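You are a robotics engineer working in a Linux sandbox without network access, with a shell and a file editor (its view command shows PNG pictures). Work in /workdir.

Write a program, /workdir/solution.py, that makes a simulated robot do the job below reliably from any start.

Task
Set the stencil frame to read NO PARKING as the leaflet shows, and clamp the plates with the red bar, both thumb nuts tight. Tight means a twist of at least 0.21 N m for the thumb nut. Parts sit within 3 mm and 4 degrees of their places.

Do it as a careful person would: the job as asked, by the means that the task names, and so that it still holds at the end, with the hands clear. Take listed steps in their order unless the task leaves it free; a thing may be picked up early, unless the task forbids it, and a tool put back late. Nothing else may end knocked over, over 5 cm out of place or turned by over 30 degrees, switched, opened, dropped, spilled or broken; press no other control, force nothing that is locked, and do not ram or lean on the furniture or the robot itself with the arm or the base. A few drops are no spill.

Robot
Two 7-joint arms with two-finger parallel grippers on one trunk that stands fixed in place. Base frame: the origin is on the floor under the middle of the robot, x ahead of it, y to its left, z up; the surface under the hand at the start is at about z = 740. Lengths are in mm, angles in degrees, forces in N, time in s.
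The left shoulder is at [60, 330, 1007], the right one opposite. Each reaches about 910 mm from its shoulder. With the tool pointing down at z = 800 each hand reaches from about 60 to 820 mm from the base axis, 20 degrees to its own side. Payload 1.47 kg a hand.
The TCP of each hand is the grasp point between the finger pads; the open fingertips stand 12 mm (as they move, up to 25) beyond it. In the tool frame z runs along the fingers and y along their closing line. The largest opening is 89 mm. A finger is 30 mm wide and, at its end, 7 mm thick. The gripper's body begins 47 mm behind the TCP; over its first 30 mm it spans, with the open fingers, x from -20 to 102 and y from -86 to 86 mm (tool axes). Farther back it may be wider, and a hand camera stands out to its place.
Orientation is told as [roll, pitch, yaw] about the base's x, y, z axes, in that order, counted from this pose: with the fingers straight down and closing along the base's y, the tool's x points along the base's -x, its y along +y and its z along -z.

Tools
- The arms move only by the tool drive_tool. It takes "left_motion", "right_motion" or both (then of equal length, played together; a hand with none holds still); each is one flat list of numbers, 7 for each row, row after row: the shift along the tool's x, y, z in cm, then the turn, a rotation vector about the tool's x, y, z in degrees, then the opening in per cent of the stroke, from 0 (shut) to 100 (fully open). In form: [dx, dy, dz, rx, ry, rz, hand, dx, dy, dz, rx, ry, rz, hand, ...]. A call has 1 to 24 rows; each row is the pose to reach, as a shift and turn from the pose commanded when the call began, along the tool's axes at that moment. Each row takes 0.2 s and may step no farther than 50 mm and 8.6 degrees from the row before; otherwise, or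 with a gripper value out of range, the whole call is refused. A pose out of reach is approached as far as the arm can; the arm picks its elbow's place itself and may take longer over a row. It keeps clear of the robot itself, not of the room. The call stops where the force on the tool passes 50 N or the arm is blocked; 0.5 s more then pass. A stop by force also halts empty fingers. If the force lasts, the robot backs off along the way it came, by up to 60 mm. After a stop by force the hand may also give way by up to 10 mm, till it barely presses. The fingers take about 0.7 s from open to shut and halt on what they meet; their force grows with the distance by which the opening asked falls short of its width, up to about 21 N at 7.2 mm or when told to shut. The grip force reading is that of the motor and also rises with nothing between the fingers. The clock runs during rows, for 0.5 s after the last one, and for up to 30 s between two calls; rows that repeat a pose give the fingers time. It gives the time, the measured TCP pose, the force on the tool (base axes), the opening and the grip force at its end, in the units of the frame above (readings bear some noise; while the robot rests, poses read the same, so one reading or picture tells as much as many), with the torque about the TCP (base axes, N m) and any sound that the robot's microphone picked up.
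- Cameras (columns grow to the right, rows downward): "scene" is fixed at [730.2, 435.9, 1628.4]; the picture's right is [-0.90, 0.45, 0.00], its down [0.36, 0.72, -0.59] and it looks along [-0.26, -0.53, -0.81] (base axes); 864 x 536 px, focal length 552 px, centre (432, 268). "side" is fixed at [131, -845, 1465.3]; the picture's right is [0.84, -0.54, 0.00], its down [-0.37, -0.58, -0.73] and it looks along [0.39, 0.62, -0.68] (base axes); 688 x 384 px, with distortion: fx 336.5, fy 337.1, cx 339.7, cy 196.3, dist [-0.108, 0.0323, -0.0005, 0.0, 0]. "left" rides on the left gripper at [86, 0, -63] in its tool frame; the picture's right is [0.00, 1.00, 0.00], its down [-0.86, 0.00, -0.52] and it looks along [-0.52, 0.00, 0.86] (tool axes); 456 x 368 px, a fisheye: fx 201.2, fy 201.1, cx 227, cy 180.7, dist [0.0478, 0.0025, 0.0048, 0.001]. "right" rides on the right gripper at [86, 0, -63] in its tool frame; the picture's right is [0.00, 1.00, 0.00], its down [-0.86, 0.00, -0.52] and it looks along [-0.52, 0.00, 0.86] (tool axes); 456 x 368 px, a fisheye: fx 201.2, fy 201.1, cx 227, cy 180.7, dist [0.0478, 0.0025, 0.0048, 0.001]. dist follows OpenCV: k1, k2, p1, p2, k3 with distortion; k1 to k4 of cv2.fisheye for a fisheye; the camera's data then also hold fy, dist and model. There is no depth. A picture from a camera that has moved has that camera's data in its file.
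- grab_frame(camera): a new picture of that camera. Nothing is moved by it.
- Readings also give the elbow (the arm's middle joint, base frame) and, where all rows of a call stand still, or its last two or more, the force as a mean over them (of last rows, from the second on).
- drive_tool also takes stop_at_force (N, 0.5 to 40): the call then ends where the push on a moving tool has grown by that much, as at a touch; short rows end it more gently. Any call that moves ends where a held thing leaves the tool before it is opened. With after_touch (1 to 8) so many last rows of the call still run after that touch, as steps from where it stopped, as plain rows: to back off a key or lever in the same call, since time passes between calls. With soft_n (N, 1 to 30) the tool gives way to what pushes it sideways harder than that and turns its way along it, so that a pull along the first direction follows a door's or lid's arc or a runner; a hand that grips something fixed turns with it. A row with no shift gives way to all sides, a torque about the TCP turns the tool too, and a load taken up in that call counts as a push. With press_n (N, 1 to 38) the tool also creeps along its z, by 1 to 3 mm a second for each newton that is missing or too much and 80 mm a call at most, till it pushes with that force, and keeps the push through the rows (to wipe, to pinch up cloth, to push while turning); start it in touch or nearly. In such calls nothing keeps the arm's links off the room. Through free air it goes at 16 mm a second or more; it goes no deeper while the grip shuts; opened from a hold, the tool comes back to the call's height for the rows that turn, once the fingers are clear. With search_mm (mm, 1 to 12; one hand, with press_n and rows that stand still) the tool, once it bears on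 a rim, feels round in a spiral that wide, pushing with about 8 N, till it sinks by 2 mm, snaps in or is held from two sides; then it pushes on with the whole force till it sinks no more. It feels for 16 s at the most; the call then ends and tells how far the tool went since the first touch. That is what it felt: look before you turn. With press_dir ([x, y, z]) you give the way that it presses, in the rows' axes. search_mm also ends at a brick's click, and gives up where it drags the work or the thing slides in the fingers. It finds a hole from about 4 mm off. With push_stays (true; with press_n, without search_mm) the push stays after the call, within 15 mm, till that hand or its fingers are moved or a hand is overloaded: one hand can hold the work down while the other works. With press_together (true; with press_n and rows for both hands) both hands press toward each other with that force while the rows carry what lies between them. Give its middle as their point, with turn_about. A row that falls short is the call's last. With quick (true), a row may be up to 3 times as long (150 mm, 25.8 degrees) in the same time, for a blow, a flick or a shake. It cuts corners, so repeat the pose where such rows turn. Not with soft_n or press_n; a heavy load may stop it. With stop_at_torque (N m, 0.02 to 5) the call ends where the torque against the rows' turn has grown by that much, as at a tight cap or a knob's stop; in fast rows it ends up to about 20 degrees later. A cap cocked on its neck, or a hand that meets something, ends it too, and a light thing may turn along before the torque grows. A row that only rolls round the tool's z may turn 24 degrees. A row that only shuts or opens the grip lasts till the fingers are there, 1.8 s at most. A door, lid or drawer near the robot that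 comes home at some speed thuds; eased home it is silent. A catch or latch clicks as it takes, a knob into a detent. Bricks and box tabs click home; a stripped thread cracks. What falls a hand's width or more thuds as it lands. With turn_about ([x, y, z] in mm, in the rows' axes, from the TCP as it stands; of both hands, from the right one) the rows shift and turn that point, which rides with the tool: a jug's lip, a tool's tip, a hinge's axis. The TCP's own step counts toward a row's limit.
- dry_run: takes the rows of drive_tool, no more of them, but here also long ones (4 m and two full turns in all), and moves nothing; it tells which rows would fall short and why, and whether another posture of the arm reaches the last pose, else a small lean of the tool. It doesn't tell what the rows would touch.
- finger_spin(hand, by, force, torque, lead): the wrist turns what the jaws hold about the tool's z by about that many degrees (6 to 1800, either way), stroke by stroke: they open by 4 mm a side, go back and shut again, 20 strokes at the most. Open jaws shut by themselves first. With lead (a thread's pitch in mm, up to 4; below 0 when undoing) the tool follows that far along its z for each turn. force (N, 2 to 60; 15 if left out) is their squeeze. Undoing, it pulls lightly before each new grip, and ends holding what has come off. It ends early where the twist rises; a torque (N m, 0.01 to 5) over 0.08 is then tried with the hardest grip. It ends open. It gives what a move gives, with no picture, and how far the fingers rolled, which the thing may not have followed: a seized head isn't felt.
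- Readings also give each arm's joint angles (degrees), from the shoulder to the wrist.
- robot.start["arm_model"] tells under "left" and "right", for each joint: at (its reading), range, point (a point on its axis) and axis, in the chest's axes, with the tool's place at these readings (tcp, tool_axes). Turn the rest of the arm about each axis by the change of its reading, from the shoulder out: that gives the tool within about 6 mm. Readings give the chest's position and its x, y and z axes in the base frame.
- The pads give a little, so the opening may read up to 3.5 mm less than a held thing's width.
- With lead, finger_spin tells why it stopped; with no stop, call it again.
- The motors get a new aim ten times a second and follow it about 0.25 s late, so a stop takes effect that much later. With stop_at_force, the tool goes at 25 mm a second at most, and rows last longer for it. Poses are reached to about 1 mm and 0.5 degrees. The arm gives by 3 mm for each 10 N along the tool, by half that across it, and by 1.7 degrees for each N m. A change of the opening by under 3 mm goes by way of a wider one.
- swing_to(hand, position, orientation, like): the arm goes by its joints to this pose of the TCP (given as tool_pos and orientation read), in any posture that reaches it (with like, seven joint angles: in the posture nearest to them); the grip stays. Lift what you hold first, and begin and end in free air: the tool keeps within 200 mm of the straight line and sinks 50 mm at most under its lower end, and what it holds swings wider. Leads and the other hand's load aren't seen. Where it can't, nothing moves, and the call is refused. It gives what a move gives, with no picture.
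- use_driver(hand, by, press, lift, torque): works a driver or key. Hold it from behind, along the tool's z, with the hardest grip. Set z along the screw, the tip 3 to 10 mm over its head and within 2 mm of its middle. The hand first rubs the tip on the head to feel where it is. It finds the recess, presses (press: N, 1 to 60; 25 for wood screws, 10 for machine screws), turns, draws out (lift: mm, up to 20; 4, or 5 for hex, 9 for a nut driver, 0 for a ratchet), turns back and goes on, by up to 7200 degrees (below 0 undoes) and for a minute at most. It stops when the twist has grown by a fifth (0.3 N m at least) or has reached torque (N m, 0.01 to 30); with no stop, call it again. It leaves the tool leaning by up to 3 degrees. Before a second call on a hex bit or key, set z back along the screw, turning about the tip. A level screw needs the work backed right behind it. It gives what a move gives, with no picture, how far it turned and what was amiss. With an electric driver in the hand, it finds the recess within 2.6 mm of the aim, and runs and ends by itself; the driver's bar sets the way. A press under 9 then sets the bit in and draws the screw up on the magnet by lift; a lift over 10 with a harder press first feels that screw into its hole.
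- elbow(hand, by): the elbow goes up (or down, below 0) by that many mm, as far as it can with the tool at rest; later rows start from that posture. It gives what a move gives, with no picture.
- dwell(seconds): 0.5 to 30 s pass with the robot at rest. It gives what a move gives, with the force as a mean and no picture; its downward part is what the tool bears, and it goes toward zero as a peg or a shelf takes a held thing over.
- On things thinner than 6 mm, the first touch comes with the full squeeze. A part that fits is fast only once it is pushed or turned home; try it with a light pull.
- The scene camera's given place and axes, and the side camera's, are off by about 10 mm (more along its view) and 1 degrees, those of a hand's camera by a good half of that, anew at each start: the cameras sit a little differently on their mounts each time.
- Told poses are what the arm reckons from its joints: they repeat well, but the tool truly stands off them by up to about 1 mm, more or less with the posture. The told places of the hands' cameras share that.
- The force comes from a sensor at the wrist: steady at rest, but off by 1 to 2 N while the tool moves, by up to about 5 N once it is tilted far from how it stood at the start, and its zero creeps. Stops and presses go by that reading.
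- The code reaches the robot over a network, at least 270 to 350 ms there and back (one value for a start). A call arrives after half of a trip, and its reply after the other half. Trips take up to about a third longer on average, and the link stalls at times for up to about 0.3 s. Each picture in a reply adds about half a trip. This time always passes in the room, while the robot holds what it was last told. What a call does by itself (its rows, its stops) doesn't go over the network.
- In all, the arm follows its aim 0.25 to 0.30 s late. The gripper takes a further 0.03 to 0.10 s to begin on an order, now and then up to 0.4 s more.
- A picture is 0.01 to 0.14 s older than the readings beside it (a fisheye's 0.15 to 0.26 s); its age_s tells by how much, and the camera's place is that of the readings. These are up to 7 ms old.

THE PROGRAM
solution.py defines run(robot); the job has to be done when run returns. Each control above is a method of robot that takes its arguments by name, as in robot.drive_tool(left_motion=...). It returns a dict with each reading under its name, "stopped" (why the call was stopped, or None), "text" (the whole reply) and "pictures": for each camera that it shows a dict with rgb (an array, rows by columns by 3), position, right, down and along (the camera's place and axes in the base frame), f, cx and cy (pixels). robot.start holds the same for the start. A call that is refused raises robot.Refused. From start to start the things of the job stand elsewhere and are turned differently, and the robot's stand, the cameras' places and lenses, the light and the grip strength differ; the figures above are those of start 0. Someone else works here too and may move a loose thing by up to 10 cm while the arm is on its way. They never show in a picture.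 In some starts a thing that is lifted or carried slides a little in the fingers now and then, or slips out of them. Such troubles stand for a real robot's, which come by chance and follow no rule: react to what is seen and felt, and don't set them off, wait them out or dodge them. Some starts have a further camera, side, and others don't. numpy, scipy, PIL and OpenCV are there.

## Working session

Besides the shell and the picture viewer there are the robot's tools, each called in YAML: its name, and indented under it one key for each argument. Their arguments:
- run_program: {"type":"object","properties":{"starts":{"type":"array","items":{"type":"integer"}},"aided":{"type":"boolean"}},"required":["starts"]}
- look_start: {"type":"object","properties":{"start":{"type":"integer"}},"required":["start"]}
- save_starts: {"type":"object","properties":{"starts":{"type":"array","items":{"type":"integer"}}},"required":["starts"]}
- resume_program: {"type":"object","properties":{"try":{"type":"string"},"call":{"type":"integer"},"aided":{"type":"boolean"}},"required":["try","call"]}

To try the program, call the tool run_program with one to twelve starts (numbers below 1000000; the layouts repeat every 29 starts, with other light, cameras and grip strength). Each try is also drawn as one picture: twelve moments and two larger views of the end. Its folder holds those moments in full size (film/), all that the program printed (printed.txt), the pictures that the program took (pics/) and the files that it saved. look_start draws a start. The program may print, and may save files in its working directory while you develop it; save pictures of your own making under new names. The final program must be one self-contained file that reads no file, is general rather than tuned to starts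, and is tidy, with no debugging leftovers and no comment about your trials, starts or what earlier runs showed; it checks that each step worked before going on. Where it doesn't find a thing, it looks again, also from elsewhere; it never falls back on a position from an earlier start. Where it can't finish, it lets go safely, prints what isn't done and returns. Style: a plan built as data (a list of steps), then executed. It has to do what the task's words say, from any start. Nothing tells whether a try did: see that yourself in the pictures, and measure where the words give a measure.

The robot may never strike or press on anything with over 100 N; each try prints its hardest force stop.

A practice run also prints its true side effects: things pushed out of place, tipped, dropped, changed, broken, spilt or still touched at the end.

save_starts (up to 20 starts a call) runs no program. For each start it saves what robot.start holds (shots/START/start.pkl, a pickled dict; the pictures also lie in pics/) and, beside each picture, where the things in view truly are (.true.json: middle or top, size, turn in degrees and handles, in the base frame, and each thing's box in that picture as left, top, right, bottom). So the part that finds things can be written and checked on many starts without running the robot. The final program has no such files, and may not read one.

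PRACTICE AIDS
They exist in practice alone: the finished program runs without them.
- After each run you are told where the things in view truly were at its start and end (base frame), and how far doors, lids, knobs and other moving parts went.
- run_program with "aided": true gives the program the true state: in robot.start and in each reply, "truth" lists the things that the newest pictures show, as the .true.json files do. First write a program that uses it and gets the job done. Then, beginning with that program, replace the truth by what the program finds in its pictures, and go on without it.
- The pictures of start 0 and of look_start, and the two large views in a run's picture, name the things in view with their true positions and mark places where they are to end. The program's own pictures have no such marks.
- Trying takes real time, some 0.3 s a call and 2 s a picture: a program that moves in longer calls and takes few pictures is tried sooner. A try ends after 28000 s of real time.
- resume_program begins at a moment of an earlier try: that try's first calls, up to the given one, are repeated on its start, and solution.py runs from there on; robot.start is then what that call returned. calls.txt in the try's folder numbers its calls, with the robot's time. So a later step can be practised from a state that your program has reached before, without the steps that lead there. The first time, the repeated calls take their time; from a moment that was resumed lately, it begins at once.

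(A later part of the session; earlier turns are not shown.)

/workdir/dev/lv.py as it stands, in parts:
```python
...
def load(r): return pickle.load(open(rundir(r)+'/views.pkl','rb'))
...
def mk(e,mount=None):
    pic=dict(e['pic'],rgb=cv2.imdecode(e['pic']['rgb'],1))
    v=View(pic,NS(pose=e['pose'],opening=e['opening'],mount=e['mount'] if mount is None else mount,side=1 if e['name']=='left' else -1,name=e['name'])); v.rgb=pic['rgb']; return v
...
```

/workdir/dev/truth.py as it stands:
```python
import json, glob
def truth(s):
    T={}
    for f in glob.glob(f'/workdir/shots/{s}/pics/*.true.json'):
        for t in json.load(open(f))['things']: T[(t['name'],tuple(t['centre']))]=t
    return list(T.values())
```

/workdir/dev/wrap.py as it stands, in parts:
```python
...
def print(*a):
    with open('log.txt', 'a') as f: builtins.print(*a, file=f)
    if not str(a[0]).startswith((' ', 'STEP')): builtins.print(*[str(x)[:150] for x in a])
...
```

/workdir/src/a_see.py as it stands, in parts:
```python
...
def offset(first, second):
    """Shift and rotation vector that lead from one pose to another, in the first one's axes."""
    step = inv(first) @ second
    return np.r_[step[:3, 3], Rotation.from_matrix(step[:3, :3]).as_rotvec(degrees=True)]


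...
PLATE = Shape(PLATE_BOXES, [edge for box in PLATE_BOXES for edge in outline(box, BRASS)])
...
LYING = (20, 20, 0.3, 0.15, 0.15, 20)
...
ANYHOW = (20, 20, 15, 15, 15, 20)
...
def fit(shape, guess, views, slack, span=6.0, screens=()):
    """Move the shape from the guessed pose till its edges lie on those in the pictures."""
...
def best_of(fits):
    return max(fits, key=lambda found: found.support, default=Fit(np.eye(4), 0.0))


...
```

```bash
cd /workdir && cat src/a_see.py
```

```text
"""Set the stencil frame to NO PARKING and clamp the plates with the red bar and its two thumb nuts.

The parts are found by fitting their edges to pictures of the hand cameras, which are first
calibrated on the frame. PLAN, at the end of the file, lists the leaflet's steps; each is carried
out, checked and, if need be, tried again. Lengths are in mm, angles in degrees, poses are 4 x 4.
"""
from contextlib import suppress
from dataclasses import dataclass
from itertools import combinations, product

import cv2
import numpy as np
from numpy.linalg import inv, norm
from scipy.ndimage import gaussian_filter1d
from scipy.optimize import least_squares
from scipy.spatial.transform import Rotation


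# ---------------------------------------------------------------------------------------- geometry

def pose(shift=(0, 0, 0), turn=(0, 0, 0)):
    """The pose with this origin and this rotation vector."""
    result = np.eye(4)
    result[:3, :3] = Rotation.from_rotvec(turn, degrees=True).as_matrix()
    result[:3, 3] = shift
    return result


def offset(first, second):
    """Shift and rotation vector that lead from one pose to another, in the first one's axes."""
    step = inv(first) @ second
    return np.r_[step[:3, 3], Rotation.from_matrix(step[:3, :3]).as_rotvec(degrees=True)]


def between(first, second, share):
    step = share * offset(first, second)
    return first @ pose(step[:3], step[3:])


def placed(where, points):
    return np.asarray(points, float) @ where[:3, :3].T + where[:3, 3]


def raised(where, height):
    return pose((0, 0, height)) @ where


def on_table(x, y, yaw):
    return pose((x, y, TABLE), (0, 0, yaw))


def yaw_of(where):
    return np.degrees(np.arctan2(where[1, 0], where[0, 0]))


def tilt_of(where):
    """The angle between a pose's z axis and the plumb line."""
    return np.degrees(np.arccos(min(1.0, abs(where[2, 2]))))


def apart(first, second):
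    """The distance between two poses as seen from above."""
    return norm(first[:2, 3] - second[:2, 3])


def unit(vectors):
    return vectors / (norm(vectors, axis=-1, keepdims=True) + 1e-12)


def corners(boxes):
    return np.array([corner for box in boxes for corner in product(*box)], float)


def rays_hit(eye, points, boxes, length=1.0):
    """Which rays from the eye through the points meet a box, within so many times their length."""
    hit = np.zeros(len(points), bool)
    way = points - eye
    way[np.abs(way) < 1e-9] = 1e-9
    for box in boxes:
        low, high = (np.array(box, float).T - eye)[:, None] / way
        enter, leave = np.minimum(low, high).max(1), np.maximum(low, high).min(1)
        hit |= (enter < leave) & (leave > 0) & (enter < length)
    return hit


# ------------------------------------------------------------------------------------------- parts
# A part's origin is the middle of its underside. On plates and frame, x runs along the text and
# y towards the letters' tops. Boxes are given by their ranges in x, y and z.

TABLE = 740.0
TEXT = "NO PARKING"
POCKET_PITCH = 51.0
POCKET_FLOOR = 4.5
RIM_TOP = 11.0
STUD_X, STUD_Y, STUD_TOP = 271.0, -34.3, 36.0
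SHEET = 2.0
TAB_Y = 43.5
BAR_HEIGHT = 16.0
THREAD_PITCH = 1.0
LEAFLET_SLOPE = 62.0

GREY, BRASS, RED, BLUE = range(4)

O_HALF = [(2, 27.5), (5, 27.5), (12, 20.5), (12, -9), (5, -16), (2, -16)]
O_OTHER_HALF = [(-x, y) for x, y in O_HALF]
STEM = [(-12, -17), (-12, 29)]
BOWL = [(-3, 27.5), (6, 27.5), (12, 21.5), (12, 10), (6, 4), (-3, 4)]
STROKES = {
    " ": [],
    "N": [STEM, [(-10, 28), (10, -16)], [(12, -17), (12, 29)]],
    "O": [O_HALF[1:-1], O_OTHER_HALF[1:-1]],
    "P": [STEM, BOWL],
    "A": [[(-12, -17), (-0.5, 29)], [(5, 15), (12, -17)], [(0, -5), (8, -5)]],
    "R": [STEM, BOWL, [(3, 1), (11.5, -17)]],
    "K": [STEM, [(-3, 8), (10.5, 29)], [(-1, 9), (11.5, -17)]],
    "I": [[(0, -16), (0, 27.5)], [(-6.5, 27.5), (6.5, 27.5)], [(-6.5, -16), (6.5, -16)]],
    "G": [O_OTHER_HALF[1:-1], [(4, 27.5), (6, 27.5), (11, 21.5)], [(6, 3), (12, 3), (12, -9), (5, -16)]],
}


def edge_points(points, tangent, falling, colour, faces=((0, 0, 0), (0, 0, 0))):
    """Rows of: point, tangent, the way in which the colour falls off, two face normals, colour.

    Points with face normals count only while they lie on the part's outline."""
    columns = [points, tangent, falling, *faces, [colour]]
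    return np.hstack([np.broadcast_to(c, (len(points), np.shape(c)[-1])) for c in columns]).astype(float)


def line(start, end, spacing, *rest):
    start, end = np.array(start, float), np.array(end, float)
    count = int(norm(end - start) / spacing)
    share = (np.arange(count) + 1.0) / (count + 1)
    return edge_points(start + share[:, None] * (end - start), unit(end - start), *rest)


def circle(centre, radius, sense, colour, cap=None):
    angle = np.radians(np.arange(0, 360, 11.25))
    out = np.c_[np.cos(angle), np.sin(angle), 0 * angle]
    faces = [(out, (0, 0, cap))] if cap else []
    return edge_points(centre + radius * out, np.cross(out, (0, 0, 1)), sense * out, colour, *faces)


def outline(box, colour):
    """The twelve edges of a box."""
    edges = []
    for (a, b), i, j in product(combinations(range(3), 2), (0, 1), (0, 1)):
        ends = np.array(box, float).T
        ends[:, a], ends[:, b] = box[a][i], box[b][j]
        faces = np.eye(3)[a] * (2 * i - 1), np.eye(3)[b] * (2 * j - 1)
        edges.append(line(*ends, 3.5 + norm(ends[1] - ends[0]) / 100, faces[0] + faces[1], colour, faces))
    return edges


def frame_edges():
    edges = [line((-289, -47.6, RIM_TOP), (289, -47.6, RIM_TOP), 12, (0, 1, 0), GREY)]
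    for side in (-1, 1):
        edges.append(line((-289, side * 51.3, RIM_TOP), (289, side * 51.3, RIM_TOP), 12, (0, side, 0), GREY))
        edges.append(line((side * 289, -45, POCKET_FLOOR), (side * 289, 45, POCKET_FLOOR), 3, (side, 0, 0), GREY))
    for index in range(len(TEXT)):
        window = placed(pocket(index), [(-20.5, -24.2, 0), (20.5, -24.2, 0), (20.5, 36, 0), (-20.5, 36, 0)])
        for start, end in zip(window, np.roll(window, -1, 0)):
            edges.append(line(start, end, 7, np.cross((0, 0, 1), end - start), GREY))
    return edges


def pocket(index):
    """Where the plate for this letter of the text belongs in the frame."""
    return pose(((index - (len(TEXT) - 1) / 2) * POCKET_PITCH, 0, POCKET_FLOOR))


def stud(side):
    """The top of the stud at the start (-1) or the end (1) of the text."""
    return pose((side * STUD_X, STUD_Y, STUD_TOP))


class Shape:
    def __init__(self, boxes, edges, screens=None):
        self.boxes = boxes
        self.edges = np.vstack(edges)
        self.screens = boxes if screens is None else screens  # what may hide its own edges


PLATE_BOXES = [((-23.6, 23.6), (-45.1, 45.1), (1.2, SHEET)), ((-19.5, 19.5), (42, 45), (SHEET, 20))]
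BAR_BOX = ((-286, 286), (-9, 9), (0, BAR_HEIGHT))
HANDLES = [(sorted((side * 266, side * 284)), (-8, 40), (POCKET_FLOOR, 23)) for side in (-1, 1)]
STUDS = [((x - 3, x + 3), (STUD_Y - 3, STUD_Y + 3), (POCKET_FLOOR, STUD_TOP)) for x in (-STUD_X, STUD_X)]
DIVIDERS = [((x - 1.2, x + 1.2), (-23, 46), (POCKET_FLOOR, RIM_TOP)) for x in POCKET_PITCH * np.arange(-5, 6)]

PLATE = Shape(PLATE_BOXES, [edge for box in PLATE_BOXES for edge in outline(box, BRASS)])
FRAME = Shape([((-289, 289), (-53, 53), (0, RIM_TOP))] + HANDLES + STUDS, frame_edges(), HANDLES + STUDS + DIVIDERS)
BAR = Shape([BAR_BOX], outline(BAR_BOX, RED) + [circle((x, 0, BAR_HEIGHT), 4, -1, RED) for x in (-STUD_X, STUD_X)], [])
NUT = Shape([((-14, 14), (-14, 14), (0, 18))],
            [circle((0, 0, 18), 5.5, -1, BLUE), circle((0, 0, 17.5), 13.3, 1, BLUE, cap=1),
             circle((0, 0, 6.3), 13.3, 1, BLUE, cap=-1)], [])
# The leaflet's origin is the middle of its lower edge; y runs up the sheet and z out of it.
LEAFLET = Shape([((-210, 210), (0, 297), (-3, 0))],
                [line((-210, 0, 0), (210, 0, 0), 15, (0, -1, 0), GREY)]
                + [line((x, 0, 0), (x, 200, 0), 10, (x, 0, 0), GREY) for x in (-210, 210)], [])


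# ------------------------------------------------------------------------------------------ seeing

CAMERA_MOUNT = pose((86.15, 0, -62.7), (0, -31.13, 0)) @ pose(turn=(0, 0, 90))

# How far a fit may stray from its first guess: along and about the part's x, y and z.
LYING = (20, 20, 0.3, 0.15, 0.15, 20)
UNCALIBRATED = (20, 20, 10, 1.5, 1.5, 5)
ANYHOW = (20, 20, 15, 15, 15, 20)


def fingertip(opening):
    """How far the fingertips stand beyond the TCP."""
    return np.interp(opening, (0, 26, 40, 65, 89), (25, 25, 24, 20, 12.5))


def hand_boxes(opening):
    """What of the hand shows in its own camera, in the tool's axes."""
    tip, half = fingertip(opening), opening / 2
    boxes = [((-45, 45), (-90, 90), (-150, -45))]
    for side in (-1, 1):
        for inner, outer, width, back in ((-0.5, 9, 16, -1), (-0.5, 17, 17, 16), (-3, 45, 20, 44)):
            across = sorted((side * (half + inner), side * (half + outer)))
            boxes.append(((-width, width), across, (-60, tip - back)))
    return boxes


class View:
    """A picture from a hand's fisheye camera."""

    def __init__(self, picture, arm):
        self.arm = arm
        self.hand = hand_boxes(arm.opening)
        self.focal = np.array([picture["f"], picture["fy"]])
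        self.centre = np.array([picture["cx"], picture["cy"]])
        self.lens = np.r_[np.asarray(picture["dist"])[::-1], 1.0]
        axes = Rotation.from_matrix(np.c_[picture["right"], picture["down"], picture["along"]])
        self.tool = between(arm.pose, pose(picture["position"], axes.as_rotvec(degrees=True)) @ inv(CAMERA_MOUNT), 0.5)

        rgb = np.asarray(picture["rgb"], np.float32)
        patches = cv2.blur(rgb, (5, 5))[::4, ::4].reshape(-1, 3)
        plain = patches[(patches.min(1) > np.maximum(25, 0.6 * patches.max(1))) & (patches.max(1) < 240)]
        red, green, blue = cv2.split(rgb / np.median(plain / plain[:, 1:2], axis=0))
        self.colours = [np.minimum(np.minimum(red, green), blue), green - blue - 0.2 * (red - green),
                        red - green - 0.5 * (green - blue), blue - red]
        self.colours[BRASS] -= np.maximum(green - red, 0)
        self.light = np.maximum(red, blue) + 25

    @property
    def camera(self):
        return self.tool @ self.arm.mount

    def project(self, points):
        local = placed(inv(self.camera), points)
        aside = norm(local[..., :2], axis=-1, keepdims=True) + 1e-9
        angle = np.arctan2(aside, local[..., 2:])
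        return self.centre + self.focal * local[..., :2] / aside * angle * np.polyval(self.lens, angle ** 2)

    def in_picture(self, pixels):
        inside = (pixels > 5) & (pixels < np.array(self.light.shape[::-1]) - 6)
        return inside.all(-1) & (norm((pixels - self.centre) / self.focal, axis=-1) < 1.09)

    def shows(self, points, screens=()):
        """Which points are in the picture and hidden by neither the hand nor a (pose, boxes) pair."""
        shown = self.in_picture(self.project(points))
        for where, boxes in [(self.tool, self.hand), *screens]:
            back = inv(where)
            shown[shown] = ~rays_hit(placed(back, self.camera[:3, 3]), placed(back, points[shown]), boxes)
        return shown

    def share(self, colour):
        """A picture of how surely each pixel has that colour, from 0 to 1."""
        return np.clip((self.colours[colour] / self.light - 0.08) / 0.14, 0, 1)

    def match_edges(self, shape, where, span, screens):
        """Seek the shape's edges within span mm of where they should be.

        Gives for each point in view: how it moves across its edge as the part moves, how many
        pixels off the edge was found, and whether it was."""
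        point, tangent, falling, face_a, face_b, colour = np.hsplit(shape.edges, [3, 6, 9, 12, 15])
        eye = placed(inv(where), self.camera[:3, 3])
        sight = unit(eye - point)
        across = unit(np.cross(tangent, sight))
        across *= np.sign((across * falling).sum(1, keepdims=True))
        turning = (face_a * sight).sum(1) * (face_b * sight).sum(1) < 0
        keep = np.where(face_a.any(1), turning & ~rays_hit(eye, point + 1.5 * across, shape.screens, 2.0),
                        ~rays_hit(eye, point - across, shape.screens))
        keep &= ~rays_hit(eye, point + 0.2 * across, shape.screens)
        keep &= (sight @ where[2, :3] > 0.4) & self.shows(placed(where, point), screens)
        for other, boxes in screens:
            if boxes is shape.boxes:  # no edge shows against another part of the same kind
                step = inv(other) @ where
                keep &= ~rays_hit(placed(step, eye), placed(step, point + 1.5 * across), boxes, np.inf)
        if not keep.any():
            return np.zeros((0, 6)), np.zeros(0), np.zeros(0, bool)
        point, tangent, across, colour = point[keep], tangent[keep], across[keep], colour[keep, 0]

        pixel = self.project(placed(where, point))
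        along = unit(self.project(placed(where, point + 0.1 * tangent)) - pixel)
        normal = along[:, ::-1] * (1, -1)
        scale = 10 * ((self.project(placed(where, point + 0.1 * across)) - pixel) * normal).sum(1, keepdims=True)
        normal, scale = normal * np.sign(scale), np.abs(scale)
        reach = np.maximum(span * scale, 2.0)
        steps = np.arange(-np.ceil(reach.max()) - 2.5, np.ceil(reach.max()) + 2.6, 0.25)
        profile = np.zeros((len(point), len(steps)))
        for which in np.unique(colour):
            rows = colour == which
            for beside in (-1.5, -0.5, 0.5, 1.5):
                grid = (pixel + beside * along)[rows, None] + steps[:, None] * normal[rows, None]
                profile[rows] += sample(self.colours[int(which)], grid) / 4

        slope = -gaussian_filter1d(profile, 2.5, axis=1, order=1)
        peaks = (slope >= np.roll(slope, 1, 1)) & (slope >= np.roll(slope, -1, 1)) & (np.abs(steps) <= reach)
        rows = np.arange(len(point))
        best = 9 + np.argmax((peaks * slope * (1 - 0.4 * np.abs(steps) / reach))[:, 9:-9], axis=1)
        before, at, after = (slope[rows, best + k] for k in (-1, 0, 1))
        miss = steps[best] + 0.125 * (before - after) / np.minimum(before - 2 * at + after, -1e-6)
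        inner, outer = profile[rows, best - 8], profile[rows, best + 8]
        found = peaks[rows, best] & (inner - outer > np.maximum(9, np.where(colour == GREY, 0.12, 0.4) * inner))
        return scale * np.c_[across, np.radians(np.cross(point, across))], miss, found


def sample(image, pixels):
    return cv2.remap(image, pixels.astype(np.float32), None, cv2.INTER_LINEAR, borderMode=cv2.BORDER_REPLICATE)


@dataclass
class Fit:
    pose: np.ndarray
    support: float  # the share of the edge points in view that lie on an edge in the picture
    crosswise: int = 0  # how many of these tell the place along the part's x


def fit(shape, guess, views, slack, span=6.0, screens=()):
    """Move the shape from the guessed pose till its edges lie on those in the pictures."""
    where, firmness = guess, 1 / np.array(slack, float) ** 2
    for reach in (span, span, span / 2, span / 4, 1.0, 1.0):
        matches = [view.match_edges(shape, where, reach, screens) for view in views]
        motion, miss, found = (np.concatenate(column) for column in zip(*matches))
        if found.sum() < 12:
            return Fit(guess, 0.0)
        motion, miss, step = motion[found], miss[found], np.zeros(6)
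        strayed = offset(guess, where)
        scale = norm(motion[:, :3], axis=1)
        for narrowing in (1, 2, 3, 5, 8):
            tolerance = np.maximum(0.3, scale * reach / narrowing)
            weighted = motion.T * 6 / (1 + ((miss - motion @ step) / tolerance) ** 2) ** 2
            step = np.linalg.solve(weighted @ motion + np.diag(firmness), weighted @ miss - firmness * strayed)
        where = where @ pose(step[:3], step[3:])
    agree = np.abs(miss - motion @ step) < 0.4 + 0.6 * scale
    return Fit(where, agree.sum() / len(found), np.sum(agree & (np.abs(motion[:, 0]) > 0.7 * scale)))


def best_of(fits):
    return max(fits, key=lambda found: found.support, default=Fit(np.eye(4), 0.0))


class TopView:
    """A level grid in front of the robot, on which pictures are laid and searched for patterns."""
    CELL = 3.0

    def __init__(self, height, near=None, radius=0):
        low, high = ((120, -900), (1080, 900)) if near is None else (near[:2, 3] - radius, near[:2, 3] + radius)
        x, y = np.meshgrid(*(np.arange(a, b, self.CELL) for a, b in zip(low, high)))
        self.points = np.dstack([x, y, np.full_like(x, TABLE + height)])

    def lay(self, views, image_of):
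        """The mean of what the views show of each cell; steep, close views count most."""
        total, weights = np.zeros((2, *self.points.shape[:2]), np.float32)
        coarse = self.points[1::3, 1::3]
        for view in views:
            sight = view.camera[:3, 3] - coarse
            weight = view.shows(coarse.reshape(-1, 3)).reshape(coarse.shape[:2]) * unit(sight)[..., 2] ** 6
            weight = cv2.resize(weight, total.shape[::-1], interpolation=cv2.INTER_NEAREST)
            total += weight * sample(image_of(view), view.project(self.points))
            weights += weight
        return total / np.maximum(weights, 1e-9), weights > 0.003

    def search(self, image, pattern, yaws, count, spacing):
        """The poses at which the image is most like the pattern, best first, with their scores.

        The pattern is painted from rectangles (x range, y range, 1 for high or -1 for low)."""
        half = int(max(np.hypot(np.abs(xs).max(), np.abs(ys).max()) for xs, ys, _ in pattern) / self.CELL) + 1
        cells = self.CELL * np.dstack(np.meshgrid(*[np.arange(-half, half + 1)] * 2))
        score, best_yaw = np.full(image.shape, -1, np.float32), np.zeros(image.shape)
        for yaw in yaws:
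            x, y = np.moveaxis(cells @ pose(turn=(0, 0, yaw))[:2, :2], 2, 0)
            paint = np.zeros(x.shape, np.float32)
            for xs, ys, value in pattern:
                paint[(x > xs[0]) & (x < xs[1]) & (y > ys[0]) & (y < ys[1])] = value
            paint /= np.where(paint > 0, np.sum(paint > 0), np.sum(paint < 0))
            match = cv2.filter2D(image.astype(np.float32), -1, paint, borderType=cv2.BORDER_CONSTANT)
            best_yaw[match > score] = yaw
            score = np.maximum(score, match)
        places = []
        while len(places) < count and score.max() > 0.12:
            cell = np.unravel_index(score.argmax(), score.shape)
            places.append(on_table(*self.points[cell][:2], best_yaw[cell]))
            score[norm(self.points - self.points[cell], axis=2) < spacing] = -1
        return places


def find_frame(view, slack, near=None, filled=(), screens=()):
    """The frame: light metal round ten dark windows, with the studs' rail the wider one."""
    top = TopView(POCKET_FLOOR, near, 420)
    grey, shown = top.lay([view], lambda v: 40 * np.log(cv2.blur(v.colours[GREY], (2, 2)) + 10))
    ground = cv2.medianBlur(np.where(shown, grey, np.percentile(grey[shown], 40)).astype(np.uint8), 71)
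    pattern = [((-304, 304), (-66, 66), -1), ((-289, 289), (-52, 52), 1)]
    for index in range(len(TEXT)):
        x = pocket(index)[0, 3]
        pattern.append(((x - 23, x + 23), (-45, 45), -1) if index in filled else ((x - 20, x + 20), (-24, 36), -1))
    yaws = np.arange(0, 180, 2) if near is None else yaw_of(near) + np.arange(-20, 21, 2)
    metal = shown * np.clip((grey - ground) / 16, 0, 1)
    guesses = [guess for half_turn in ((0, 180) if near is None else (0,))
               for guess in top.search(metal, pattern, yaws + half_turn, 3, 30)]
    rough = best_of(fit(FRAME, guess, [view], slack, span, screens) for guess in guesses for span in (4, 10))
    shifts = POCKET_PITCH * np.arange(-2, 2.1, 0.25)
    return best_of(fit(FRAME, rough.pose @ pose((shift, 0, 0)), [view], slack, 5, screens) for shift in shifts)


def find_leaflet(views):
    """The leaflet: a white sheet that rises from the dark table."""
    top = TopView(0)
    grey, shown = top.lay(views, lambda view: view.colours[GREY])
    white = shown * (np.clip(grey / np.percentile(grey[shown], 35) - 1.2, 0, 1) - 0.5)
    pattern = [((-250, 250), (-30, 20), -1), ((-210, 210), (0, 40), 1)]
    guesses = top.search(white, pattern, np.arange(-135, -44, 3), 6, 60)
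    return best_of(fit(LEAFLET, guess @ pose((0, 0, 2), (LEAFLET_SLOPE, 0, 0)), views, (20, 20, 20, 2, 5, 5), 15)
                   for guess in guesses)


def stencil(letter):
    """The letter's cut-out as a picture over LETTER_GRID."""
    fine = np.zeros(8 * np.array(LETTER_GRID.shape[:2]), np.uint8)
    for stroke in STROKES[letter]:
        cv2.polylines(fine, [np.int32((stroke - LETTER_GRID[0, 0, :2]) * 4 + 4)], False, 255, 25)
    return cv2.GaussianBlur(fine, (0, 0), 4)[4::8, 4::8].ravel() / 255


LETTER_GRID = np.dstack(np.meshgrid(np.arange(-19.0, 20, 2), np.arange(-37.0, 38, 2), SHEET))
STENCILS = {letter: stencil(letter) for letter in STROKES}


def read_letter(where, views, screens):
    """The letter cut into the plate at this pose, and how like its stencil it looks, up to 1."""
    points = placed(where, LETTER_GRID).reshape(-1, 3)
    total, weights = np.zeros((2, len(points)))
    for view in views:
        sight = view.camera[:3, 3] - where[:3, 3]
        sharpness = (max(0.0, sight @ where[:3, 2]) * 1e4 / norm(sight) ** 3) ** 2
        weight = sharpness * view.shows(points, [(where, PLATE_BOXES[1:]), *screens])
        if weight.any():
            brass = sample(view.colours[BRASS], view.project(points)[None])[0]
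            total += weight * np.clip(1 - brass / max(5.0, np.percentile(brass[weight > 0], 70)), 0, 1)
            weights += weight
    shown = weights > 0
    if shown.mean() < 0.6:
        return None, 0.0
    cut = total[shown] / weights[shown]
    x, y, _ = LETTER_GRID.reshape(-1, 3)[shown].T / 30
    shading = np.column_stack([x ** i * y ** j for i in range(3) for j in range(4 - i)])
    columns = np.column_stack([cut] + [cutout[shown] for cutout in STENCILS.values()])
    cut, *cutouts = (columns - shading @ np.linalg.lstsq(shading, columns, rcond=None)[0]).T
    likeness = dict(zip(STENCILS, unit(np.array(cutouts)) @ unit(cut)))
    likeness[" "] = 1 - 7 * np.abs(cut).mean()
    return max(likeness.items(), key=lambda item: item[1])


def fit_loose(shape, guess, views, screens, span=6.0):
    """Fit a part as lying flat or, where that is clearly worse, as lying askew on something."""
    flat = fit(shape, pose(guess[:3, 3], (0, 0, yaw_of(guess))), views, LYING, span, screens)
    if flat.support > 0.9:
        return flat
    askew = best_of(fit(shape, start, views, ANYHOW, reach, screens)
                    for start in (guess, flat.pose) for reach in (0.6 * span, 1.5 * span))
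    sunk = placed(askew.pose, corners(shape.boxes))[:, 2].min() < TABLE - 3
    return askew if askew.support > flat.support + 0.1 and not sunk else flat


@dataclass(eq=False)
class Part:
    name: str  # a plate's letter, "bar" or "nut"
    shape: Shape
    pose: np.ndarray


def identify_plate(guess, views, screens):
    """The plate that lies about here, either way round, or None."""
    readings = []
    for half_turn in (0, 180):
        found = fit_loose(PLATE, guess @ pose(turn=(0, 0, half_turn)), views, screens)
        letter, likeness = read_letter(found.pose, views, screens)
        if found.support > 0.55 and likeness > 0.65:
            readings.append((found.support + likeness, Part(letter, PLATE, found.pose)))
    return max(readings, key=lambda reading: reading[0], default=(0, None))[1]


def find_plates(views, screens, near=None):
    top = TopView(SHEET, near, 250)
    brass, _ = top.lay(views, lambda view: view.share(BRASS))
    pattern = [((-32, 32), (-54, 54), -1), ((-23.5, 23.5), (-45, 45), 1), ((-15, 15), (-30, 30), 0)]
    plates = []
    for guess in top.search(brass, pattern, range(0, 180, 6), 20, 44):
        close = sorted(views, key=lambda view: apart(view.camera, guess))
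        close = [view for view in close if view.shows(placed(guess, corners(PLATE.boxes)), screens).mean() > 0.5][:3]
        plate = identify_plate(guess, close, screens) if close else None
        if plate and all(apart(plate.pose, other.pose) > 20 for other in plates):
            plates.append(plate)
    return plates


def find_bar(views, screens):
    top = TopView(BAR_HEIGHT - 3)
    red, _ = top.lay(views, lambda view: view.share(RED))
    pattern = [((-330, 330), (-25, 25), -1), ((-286, 286), (-11, 11), 1)]
    found = best_of(fit_loose(BAR, guess, views, screens, 12)
                    for guess in top.search(red, pattern, np.arange(0, 180, 1.5), 1, 50))
    return [Part("bar", BAR, found.pose)] if found.support > 0.5 else []


def find_nuts(views, screens, near=None):
    top = TopView(14, near, 250)
    blue, _ = top.lay(views, lambda view: view.share(BLUE))
    pattern = [((-26, 26), (-26, 26), -1), ((-19, 19), (-19, 19), 0), ((-13, 13), (-13, 13), 1)]
    fits = [fit_loose(NUT, guess, views, screens) for guess in top.search(blue, pattern, [0], 5, 26)]
    return [Part("nut", NUT, found.pose) for found in fits if found.support > 0.6]
```

```bash
cd /workdir && ls dev; cat dev/mk.sh; echo ----; cat dev/lv.py; echo ----; cat dev/ed.py; echo ---; cat dev/lg.sh; echo ---; cat dev/t10.py; ls; ls tries 2>/dev/null | head -50
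```

```text
base.py
cam.py
e1.py
e2.py
e3.py
e4.py
ed.py
lg.sh
lv.py
m2.py
m3.py
m4.py
m5.py
m6.py
meas.py
mk.sh
mock.py
prog.py
reach.py
sn.py
sp.py
st.py
t1.py
t10.py
t2.py
t3.py
t4.py
t5.py
t6.py
t7.py
t8.py
t9.py
truth.py
wrap.py
x1.py
x2.py
zoom.py
#!/bin/bash
# mk.sh final | mk.sh [resume-tuple [explore-file]]
cd /workdir
cat src/a_see.py src/b_move.py src/c_job.py > dev/prog.py
if [ "$1" = final ]; then cp dev/prog.py solution.py; else (cat dev/prog.py; sed "s/@RESUME@/${1:-None}/" dev/wrap.py; [ -n "$2" ] && cat $2) > solution.py; fi
python3 -c "import solution" 
----
import sys,pickle,glob; sys.path.insert(0,'/workdir/dev')
from prog import *
from types import SimpleNamespace as NS
np.set_printoptions(precision=2,suppress=True,linewidth=200)
SH = dict(PLATE=PLATE, BAR=BAR, NUT=NUT, FRAME=FRAME, LEAFLET=LEAFLET)
def p6(w): return np.r_[w[:3, 3], Rotation.from_matrix(w[:3, :3]).as_euler('xyz', degrees=True)]
def rundir(r): return sorted(glob.glob(f'/workdir/runs/{r}*'))[0]
def load(r): return pickle.load(open(rundir(r)+'/views.pkl','rb'))
def states(r): return pickle.load(open(rundir(r)+'/states.pkl','rb'))
def mk(e,mount=None):
    pic=dict(e['pic'],rgb=cv2.imdecode(e['pic']['rgb'],1))
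    v=View(pic,NS(pose=e['pose'],opening=e['opening'],mount=e['mount'] if mount is None else mount,side=1 if e['name']=='left' else -1,name=e['name'])); v.rgb=pic['rgb']; return v
def draw(v,fits,z=2,span=1.0):
    im=cv2.resize(v.rgb[...,::-1],None,fx=z,fy=z,interpolation=cv2.INTER_CUBIC)
    for shape,where,screens in fits:
        cap={}
        def tr(frame,ev,arg):
            if ev=='return' and frame.f_code.co_name=='match_edges': cap.update(frame.f_locals)
        sys.setprofile(tr); v.match_edges(shape,where,span,screens); sys.setprofile(None)
        if 'found' not in cap: continue
        for px,f,m,sc in zip(cap['pixel'],cap['found'],cap['miss'],cap['scale'][:,0]):
            cv2.circle(im,tuple(np.int32(((px+.5)*z-.5)*16)),20,(0,255,0) if f and abs(m)<.4+.6*sc else (255,0,255) if f else (0,0,255),-1,cv2.LINE_AA,4)
    return im
if __name__=='__main__':
    L=load(sys.argv[1]); ims=[]
    for i in sys.argv[2:]:
        e=L[int(i)]; best={}
        for f in e['fits']:
            if f[0] not in best or f[3]>=best[f[0]][3]: best[f[0]]=f
        ims.append(draw(mk(e),[(SH[f[0]],f[2],f[6]) for f in best.values()],2 if len(sys.argv)<5 else 1.5))
    if len(ims)>2:
        ims+=[0*ims[0]]*(len(ims)%2); im=np.vstack([np.hstack(ims[i:i+2]) for i in range(0,len(ims),2)])
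    else: im=np.hstack(ims)
    cv2.imwrite('/workdir/v/a.png',im)
----
def edit(path, *pairs):
    path='/workdir/'+path; s=open(path).read()
    for a,b in zip(pairs[::2],pairs[1::2]):
        if isinstance(a,tuple):
            i=s.index(a[0]); j=s.index(a[1],i+1) if a[1] else len(s); s=s[:i]+b+s[j:]
        else:
            assert s.count(a)==1,(s.count(a),a); s=s.replace(a,b)
    open(path,'w').write(s)
---
#!/bin/bash
# lg.sh run step [lines]
awk -v s="STEP $2 " 'index($0,"STEP")==1{f=index($0,s)==1} f' $(ls -d /workdir/runs/$1* | head -1)/log.txt | sed -E 's/ +/ /g; s/, /,/g; s/\[ /[/g; s/ \]/]/g' | cut -c1-${4:-220} | head -${3:-60}
---
from lv import *
import prog
def fitb(shape, guess, views, slack, span=6.0, screens=(), B=0.5):
    where, firmness = guess, 1 / np.array([*slack,B], float) ** 2
    for reach in (span, span, span / 2, span / 4, 1.5, 1.5):
        matches = [view.match_edges(shape, where, reach, screens) for view in views]
        motion, miss, found = (np.concatenate(column) for column in zip(*matches))
        if found.sum() < 12: return Fit(guess, 0.0)
        motion, miss, step = np.c_[motion[found],np.ones(found.sum())], miss[found], np.zeros(7)
        strayed = np.r_[offset(guess, where),0]
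        scale = norm(motion[:, :3], axis=1)
        for narrowing in (1, 2, 3, 5, 8):
            tolerance = np.maximum(0.3, scale * reach / narrowing)
            weighted = motion.T * 6 / (1 + ((miss - motion @ step) / tolerance) ** 2) ** 2
            step = np.linalg.solve(weighted @ motion + np.diag(firmness), weighted @ miss - firmness * strayed)
        where = where @ pose(step[:3], step[3:6])
    return Fit(where, np.sum(np.abs(miss - motion @ step) < 0.4 + 0.6 * scale) / len(found), step[6])
if __name__=='__main__':
  H=[];A=[];N=[]
  for d in sorted(glob.glob('/workdir/runs/01[14]*')):
    r=d.split('/')[-1]; L=load(r); bl={'left':[],'right':[]}
    for i,e in enumerate(L):
        fs=[f for f in e['fits'] if f[0]=='PLATE']
        if not fs: continue
        f=fs[0]; v=mk(e)
        if e['who']=='pick' and f[3]>.9: bl[e['name']].append(fitb(PLATE,f[1],[v],*f[4:]).crosswise)
        if e['who']=='carry' and f[4][0]==5: H.append([offset(f[1],f[2]),offset(f[1],fitb(PLATE,f[1],[v],*f[4:]).pose)])
        if e['who']=='set_plate':
            row=[]
            for F in (fit,fitb):
                a=F(PLATE,f[1],[v],LYING,4,f[6]); b=max(F(PLATE,f[1]@pose((-s*2,0,3.2),(0,s*8,0)),[v],LYING,4,f[6]).support for s in (-1,1))
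                c=best_of(F(PLATE,g,[v],ANYHOW,k,f[6]) for g in (f[1],a.pose) for k in (2.4,6))
                row+=[a.support,b,c.support,*offset(f[1],c.pose)[2:5]]
            A.append(row); N.append(f'{r[2:]}:{i}')
    print('%.1f/%.1f'%(np.median(bl['left']),np.median(bl['right'])),end=' ')
  H=np.array(H); print('\nheld 68%',np.percentile(np.abs(H),68,axis=0))
  A=np.array(A); print(len(A))
  for n,a in zip(N,A):
    if abs(a[5])>4.5 or abs(a[11])>4.5 or a[0]<.7 or a[6]<.8 or a[7]>a[6]+.03: print(n,a[:6].round(2),a[6:].round(2))
dev
pics
runs
shots
solution.py
src
start0
v
```

```bash
cd /workdir && cat dev/wrap.py; echo; cat dev/sp.py; echo; cat dev/mock.py; ls runs | tail -40
```

```text
# ==== development wrapper
import pickle, time, os, sys, traceback
np.set_printoptions(precision=2, suppress=True, linewidth=200)
RESUME = @RESUME@
import builtins
def print(*a):
    with open('log.txt', 'a') as f: builtins.print(*a, file=f)
    if not str(a[0]).startswith((' ', 'STEP')): builtins.print(*[str(x)[:150] for x in a])
LOG = dict(views=[], calls=0, clock=0.0)
SH = dict(PLATE=PLATE, BAR=BAR, NUT=NUT, FRAME=FRAME, LEAFLET=LEAFLET)
def shname(s): return [k for k, v in SH.items() if v is s][0] if any(v is s for v in SH.values()) else '?'
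def p6(w): return np.r_[w[:3, 3], Rotation.from_matrix(w[:3, :3]).as_euler('xyz', degrees=True)]
class Spy:
    def __init__(s, r): s.r = r; s.start = r.start; s.Refused = r.Refused
    def __getattr__(s, name):
        def f(**kw):
            LOG['calls'] += 1
            rep = getattr(s.r, name)(**kw)
            LOG['clock'] = rep.get('clock', LOG['clock'])
            who = [fr.name for fr in traceback.extract_stack()[-6:-1] if fr.name not in ('call', 'drive', 'carry_out', 'run', 'g', 'look')]
            if name != 'grab_frame':
                hs = [h for h in ('left', 'right') if h + '_motion' in kw or kw.get('hand') == h]
                print(f"  c{LOG['calls']} t{LOG['clock']} {name[:5]} {'>'.join(who[-3:])}", *[f"{h[0]} {rep[h+'_tool_pos']} {rep[h+'_orientation']} F{rep[h+'_wrist_force']} T{rep[h+'_torque']} o{rep[h+'_opening']}/{rep[h+'_finger_force']} q{np.round(rep[h+'_joint angles']).astype(int)}" for h in hs], ('STOP ' + str(rep['stopped']).replace('the force on the tool changed by as much as was asked','touch').split('; the commanded')[0]) if rep['stopped'] else '')
                extra = [l for l in rep['text'].split('\n') if not l.startswith(('left_', 'right_', 'clock', 'chest', 'left joints', 'right joints', 'stopped in'))]
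                if extra: print('   TEXT', ' | '.join(extra))
            return rep
        return f
_look = Hands.look
def look(self, arm):
    rep = self.robot.grab_frame(camera=arm.name); pic = rep['pictures'][arm.name]
    LOG['views'].append(dict(pic=pic, name=arm.name, pose=arm.pose, opening=arm.opening, mount=arm.mount, truth=rep.get('truth'), call=LOG['calls'], who=sys._getframe(1).f_code.co_name, fits=[]))
    print(f"  c{LOG['calls']} view {len(LOG['views'])-1} {arm.name} {LOG['views'][-1]['who']}")
    return View(pic, arm)
Hands.look = look
_ra = Arm.reckon_aim
def ra(self, path, stopped):
    e = p6(self.pose @ DOWN) - p6(path[-1] @ DOWN); print(f"   miss {self.name[0]} {e}"); _ra(self, path, stopped)
Arm.reckon_aim = ra
_fit = fit
def fit(shape, guess, views, slack, span=6.0, screens=()):
    r = _fit(shape, guess, views, slack, span, screens)
    names = [fr.name for fr in traceback.extract_stack()]
    if not any(n.startswith('find_') for n in names):
        print(f"   fit {shname(shape)} {r.support:.2f} d{offset(guess, r.pose)} at{p6(r.pose)}")
        if LOG['views']: LOG['views'][-1]['fits'].append((shname(shape), guess, r.pose, r.support, slack, span, list(screens)))
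    return r
def state(job):
    P = lambda p: (p.name, shname(p.shape), p.pose)
    return dict(frame=job.frame, leaflet=job.leaflet, loose=[P(p) for p in job.loose], fitted={k: P(p) for k, p in job.fitted.items()}, mounts=[a.mount for a in job.arms], grips=[a.grip for a in job.arms], calls=LOG['calls'])
def run(robot):
    job = Job(Spy(robot)); first = 0; states = {}; t0 = time.time()
    if RESUME:
        first = RESUME[1]; s = pickle.load(open(f'/workdir/runs/{RESUME[0]}/states.pkl', 'rb'))[first]
        P = lambda t: Part(t[0], SH[t[1]], t[2])
        job.frame, job.leaflet, job.loose, job.fitted = s['frame'], s['leaflet'], [P(t) for t in s['loose']], {k: P(t) for k, t in s['fitted'].items()}
        for a, m, g in zip(job.arms, s['mounts'], s['grips']): a.mount, a.grip = m, g
        LOG['calls'] = s['calls']
    try:
        if 'explore' in globals(): return explore(job)
        for number, step in list(enumerate(PLAN))[first:]:
            states[number] = state(job)
            print(f"STEP {number} {step[0]} after call {LOG['calls']} t={LOG['clock']} real={time.time()-t0:.0f}")
            if not carry_out(job, *step):
                print('GAVE UP'); break
            if number == 1:
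                print(' mounts', *[offset(CAMERA_MOUNT, a.mount) for a in job.arms]); print(' frame', p6(job.frame), 'leaflet', p6(job.leaflet))
                print(' parts', [(p.name, *np.round(p6(p.pose)[[0, 1, 5]]).astype(int).tolist()) for p in job.loose])
        else:
            states[len(PLAN)] = state(job); print(f"ALL DONE calls {LOG['calls']} t={LOG['clock']} real={time.time()-t0:.0f}")
    finally:
        pickle.dump(states, open('states.pkl', 'wb'))
        for v in LOG['views']: v['pic'] = dict(v['pic'], rgb=cv2.imencode('.png', np.asarray(v['pic']['rgb']))[1])
        pickle.dump(LOG['views'], open('views.pkl', 'wb'))

import sys,re,glob
import numpy as np
num=lambda s: np.array([float(x) for x in re.findall(r'-?\d+\.?\d*',s)])
d=sorted(glob.glob(f'/workdir/runs/{sys.argv[1]}*'))[0]; on=False; out=''
L=open(d+'/log.txt').read().split('\n'); last=''; k=0
f=lambda n: f"{n[0]:.2f}["+' '.join(f'{x:.1f}' for x in n[1:7])+']'
for i,l in enumerate(L):
    if l.startswith('STEP'): on=l.split()[1] in sys.argv[2:]
    if not on: continue
    if ' view ' in l: last=l.split()[-1]; k=0; out+=('\n' if last=='pick' else '\n   ')+f"v{l.split()[2]}{l.split()[3][0]} {last}"
    elif 'fit FRAME' in l: out+=' F'+f(num(l))
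    elif 'fit PLATE' in l:
        k+=1
        if k==1 or (k==2 and last=='set_plate'): out+=' P'+f(num(l))
    elif 'set_plate>lower' in l: o=num(l.split('] [')[1].split(']')[0]); out+=f" t{num(L[i+1])[2]-3:.1f}L{np.hypot(*o[:2]):.0f}"
    elif l and not l.startswith((' ','STEP')): out+=' !'+l.split(': ',1)[-1][:30]
print(out)

import sys,time; sys.path.insert(0,'/workdir/dev')
import prog as P, pickle
from lv import *
from truth import truth
def sim(s):
    st=pickle.load(open(f'/workdir/shots/{s}/start.pkl','rb')); T=truth(s)
    for k in (29,58,87,116):
        try: T+=[t for t in truth(s+k) if not any(u['name']==t['name'] and norm(np.subtract(u['centre'],t['centre']))<25 for u in T)]
        except Exception: pass
    job=P.Job(NS(start=st)); H=job.hands; out=[]
    W=lambda t: on_table(*t['centre'][:2],t['yaw'])
    for t in T:
        n=t['name']
        if 'frame' in n: job.frame=W(t)
        elif n=='leaflet': job.leaflet=W(t)@pose((0,-96.5,5),(61,0,0))
        elif 'plate' in n: job.loose.append(P.Part(' ' if 'blank' in n else n.split()[1].upper(),PLATE,W(t)))
        elif 'nut' in n: job.loose.append(P.Part('nut',NUT,on_table(*t['centre'][:2],0)))
        elif 'bar' in n: job.loose.append(P.Part('bar',BAR,W(t)))
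    if job.leaflet is None: job.leaflet=on_table(job.frame[0,3]+270,job.frame[1,3],-90)@pose((0,0,5),(61,0,0))
    if len(job.loose)!=13: out.append(f'[{len(job.loose)} parts]')
    def setp(arm,w):
        arm.pose=arm.aim=w; arm.opening=arm.grip or 5; arm.joints=[0]*6+[arm.stance(w)[3]-180]
    rows=[0]
    def drive(paths,**o):
        for arm,p in paths.items():
            if not all(STRETCH_RANGE[0]-5<arm.stretch(w)<STRETCH_RANGE[1]+5 for w in p): out.append('STRETCH')
            setp(arm,p[-1])
        rows[0]+=len(p)+5
    H.drive=drive; H.swing=setp
    H.look=lambda arm: NS(tool=arm.pose,camera=arm.pose@CAMERA_MOUNT,arm=arm)
    def spin(arm,a,t):
        arm.grip=41
        for p in job.fitted.values():
            if p.shape is NUT and apart(p.pose,arm.pose)<5: p.pose[2,3]=max(P.NUT_SEAT_HEIGHT,p.pose[2,3]-a/360); return p.pose[2,3]==P.NUT_SEAT_HEIGHT
    H.spin=spin
    P.fit=P.fit_loose=lambda sh,g,*a,**k: P.Fit(g,1.0)
    P.read_letter=lambda w,*a: (TEXT[int(round(placed(inv(job.frame),w[:3,3])[0]/51+4.5))],1)
    job.confirm=lambda *a: True
    pk=job.pick
    def pick(arm,part,g):
        c=job.awkwardness(arm,g,part.pose,job.screens(part)+[(job.frame,FRAME.boxes)])
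        if c>8 or not g.direct: out.append(f"{part.name}{arm.name[0]}:c{c:.0f}/l{g.lean}{'' if g.direct else 'x'}")
        n[0]+=1; return pk(arm,part,g)
    n=[0]; job.pick=pick
    for arm in job.arms:
        for l in NEAR_LOOKOUTS:
            c=clearance(job.lookout(arm,*l),hand_balls(89),job.tall_things(arm)[1:])
            if c<40 or not arm.reaches(job.lookout(arm,*l)): out.append(f'near{arm.name[0]}{l}:{c:.0f}')
        for l in FAR_LOOKOUTS:
            c=clearance(job.lookout(arm,*l),hand_balls(89),job.tall_things(arm)[1:])
            if c<20 or not arm.reaches(job.lookout(arm,*l)): out.append(f'far{arm.name[0]}{l}:{c:.0f}')
        setp(arm,job.lookout(arm,*NEAR_LOOKOUTS[-1]))
    t0=time.time()
    for title,a,*args in P.PLAN[2:]:
        try: a(job,*args)
        except Exception as e: out.append(f'!!{title}: {e!r}'[:90]); job.sources={}
    return f"{s} picks {n[0]} t{rows[0]*.2:.0f} cpu{time.time()-t0:.0f} "+' '.join(out)
if __name__=='__main__':
    from multiprocessing import Pool
    for r in Pool(2).imap(sim,[int(a) for a in sys.argv[1:]] or range(29)): print(r)
003_start24
004_start0
005_start0
007_start0
008_start0
009_start0
009_start10
010_start10
010_start24
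010_start28
011_start10
011_start14
011_start17
011_start2
011_start21
011_start24
011_start28
011_start5
012_start14
013_start5
014_start1
014_start11
014_start12
014_start13
014_start17
014_start3
014_start4
014_start5
014_start6
014_start7
014_start8
014_start9
```

```bash
cd /workdir/dev && cat > t11.py <<'E'
from lv import *
from multiprocessing import Pool
def one(d):
    r=d.split('/')[-1]; L=load(r); out=[]
    for i,e in enumerate(L):
        if e['who'] not in('set_plate','check_text'): continue
        v=mk(e)
        for f in [f for f in e['fits'] if f[0]=='PLATE' and f[4]==LYING][:5 if e['who']=='check_text' else 1]:
            a=fit(PLATE,f[1],[v],LYING,4,f[6])
            c=best_of(fit(PLATE,g,[v],ANYHOW,k,f[6]) for g in (f[1],a.pose) for k in (2.4,6))
            out.append((f'{r[2:]}:{i}',e['who'],np.r_[a.support,offset(f[1],a.pose)[[0,1,5]],c.support,offset(f[1],c.pose)]))
    return out
if __name__=='__main__':
    R=sum(Pool(2).map(one,sorted(glob.glob('/workdir/runs/01[0134]*'))),[])
    pickle.dump(R,open('/tmp/t11.pkl','wb'))
    for w in('set_plate','check_text'):
        A=np.array([r[2] for r in R if r[1]==w]); print(w,len(A)); print(np.percentile(np.abs(A),[5,50,95],axis=0))
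        for n,ww,a in R:
            if ww==w and (np.any(np.abs(a[5:])>(2.6,2.0,5,4,4.5,2.5)) or a[0]<.7): print(n,a)
E
python3 t11.py
```

```text
set_plate 211
[[0.71 0.04 0.02 0.03 0.87 0.06 0.04 0.19 0.09 0.12 0.04]
 [0.95 0.51 0.28 0.33 0.98 0.46 0.4  1.24 0.49 0.87 0.36]
 [1.   1.55 0.86 1.08 1.   1.62 1.1  3.63 1.89 3.99 1.17]]
1_start28:26 [  0.7   -0.4    0.19   0.     0.93   2.7    0.21   4.69   0.98 -10.19  -0.22]
4_start1:21 [ 0.7  -1.15 -0.62  0.98  0.94  0.15  0.35  1.66 -0.45  0.02  0.05]
4_start13:48 [ 0.87  1.71  0.05 -0.44  0.93  0.87 -0.04 -0.4  -0.72  5.03 -0.68]
4_start4:15 [ 0.6   2.83  0.18  0.19  0.97  3.67  0.22  4.89  0.35 -8.71 -0.21]
4_start5:21 [ 0.63 -0.6   0.48 -0.3   0.89 -0.09  0.43  1.89  0.01  0.21  0.15]
4_start5:33 [ 0.87  5.55 -0.59 -0.12  0.94  5.43 -0.81 -1.09 -1.46  2.94 -1.15]
4_start5:36 [ 0.8  -1.58  0.15 -1.16  0.89 -1.56  0.01  3.47  0.07  8.59 -1.01]
4_start6:47 [ 0.61 -0.57  0.71  0.82  0.88  0.88  0.65  2.58  0.12 -1.78  0.76]
4_start6:53 [ 0.64 -0.48  1.4   1.94  0.91  1.97  1.57  4.35  1.43 -3.44  0.99]
4_start6:59 [ 0.67  0.04  1.29  0.61  0.96  2.1   1.71  4.39  1.64 -3.5   0.06]
4_start8:31 [ 0.68 -3.89  0.61 -0.92  0.93  0.93  0.72  6.87  1.12 -8.75 -1.52]
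4_start8:34 [ 0.7  -0.61  0.69  0.68  1.    1.51  0.79  6.23  1.1  -8.62 -0.47]
4_start8:39 [ 0.7  -0.82 -0.72 -0.04  0.95  0.62 -0.6   5.16  0.5  -7.86 -0.53]
check_text 190
[[0.85 0.08 0.06 0.02 0.91 0.09 0.03 0.09 0.1  0.08 0.02]
 [0.96 0.85 0.28 0.22 0.97 0.88 0.32 0.81 0.91 0.72 0.19]
 [1.   2.31 0.58 0.81 1.   1.97 0.61 2.58 2.72 2.51 0.8 ]]
1_start10:49 [ 0.68 -2.34 -0.26 -0.17  0.87 -0.89 -0.66  2.41 -0.1  -0.54 -0.38]
1_start14:58 [ 1.    1.35  0.18 -0.2   1.    0.93  0.07 -3.9  -4.75  2.15  0.34]
4_start6:64 [ 0.83  2.08 -0.24  0.78  0.91  3.7  -0.34  2.7   1.89 -1.26 -0.16]
4_start6:64 [ 0.98  3.43 -0.36 -0.13  0.96  2.83 -0.37  2.21  2.48  2.25  0.33]
4_start6:64 [ 0.85  4.82  0.2  -0.82  0.85  4.6   0.46 -0.72  0.89  2.56 -0.15]
```

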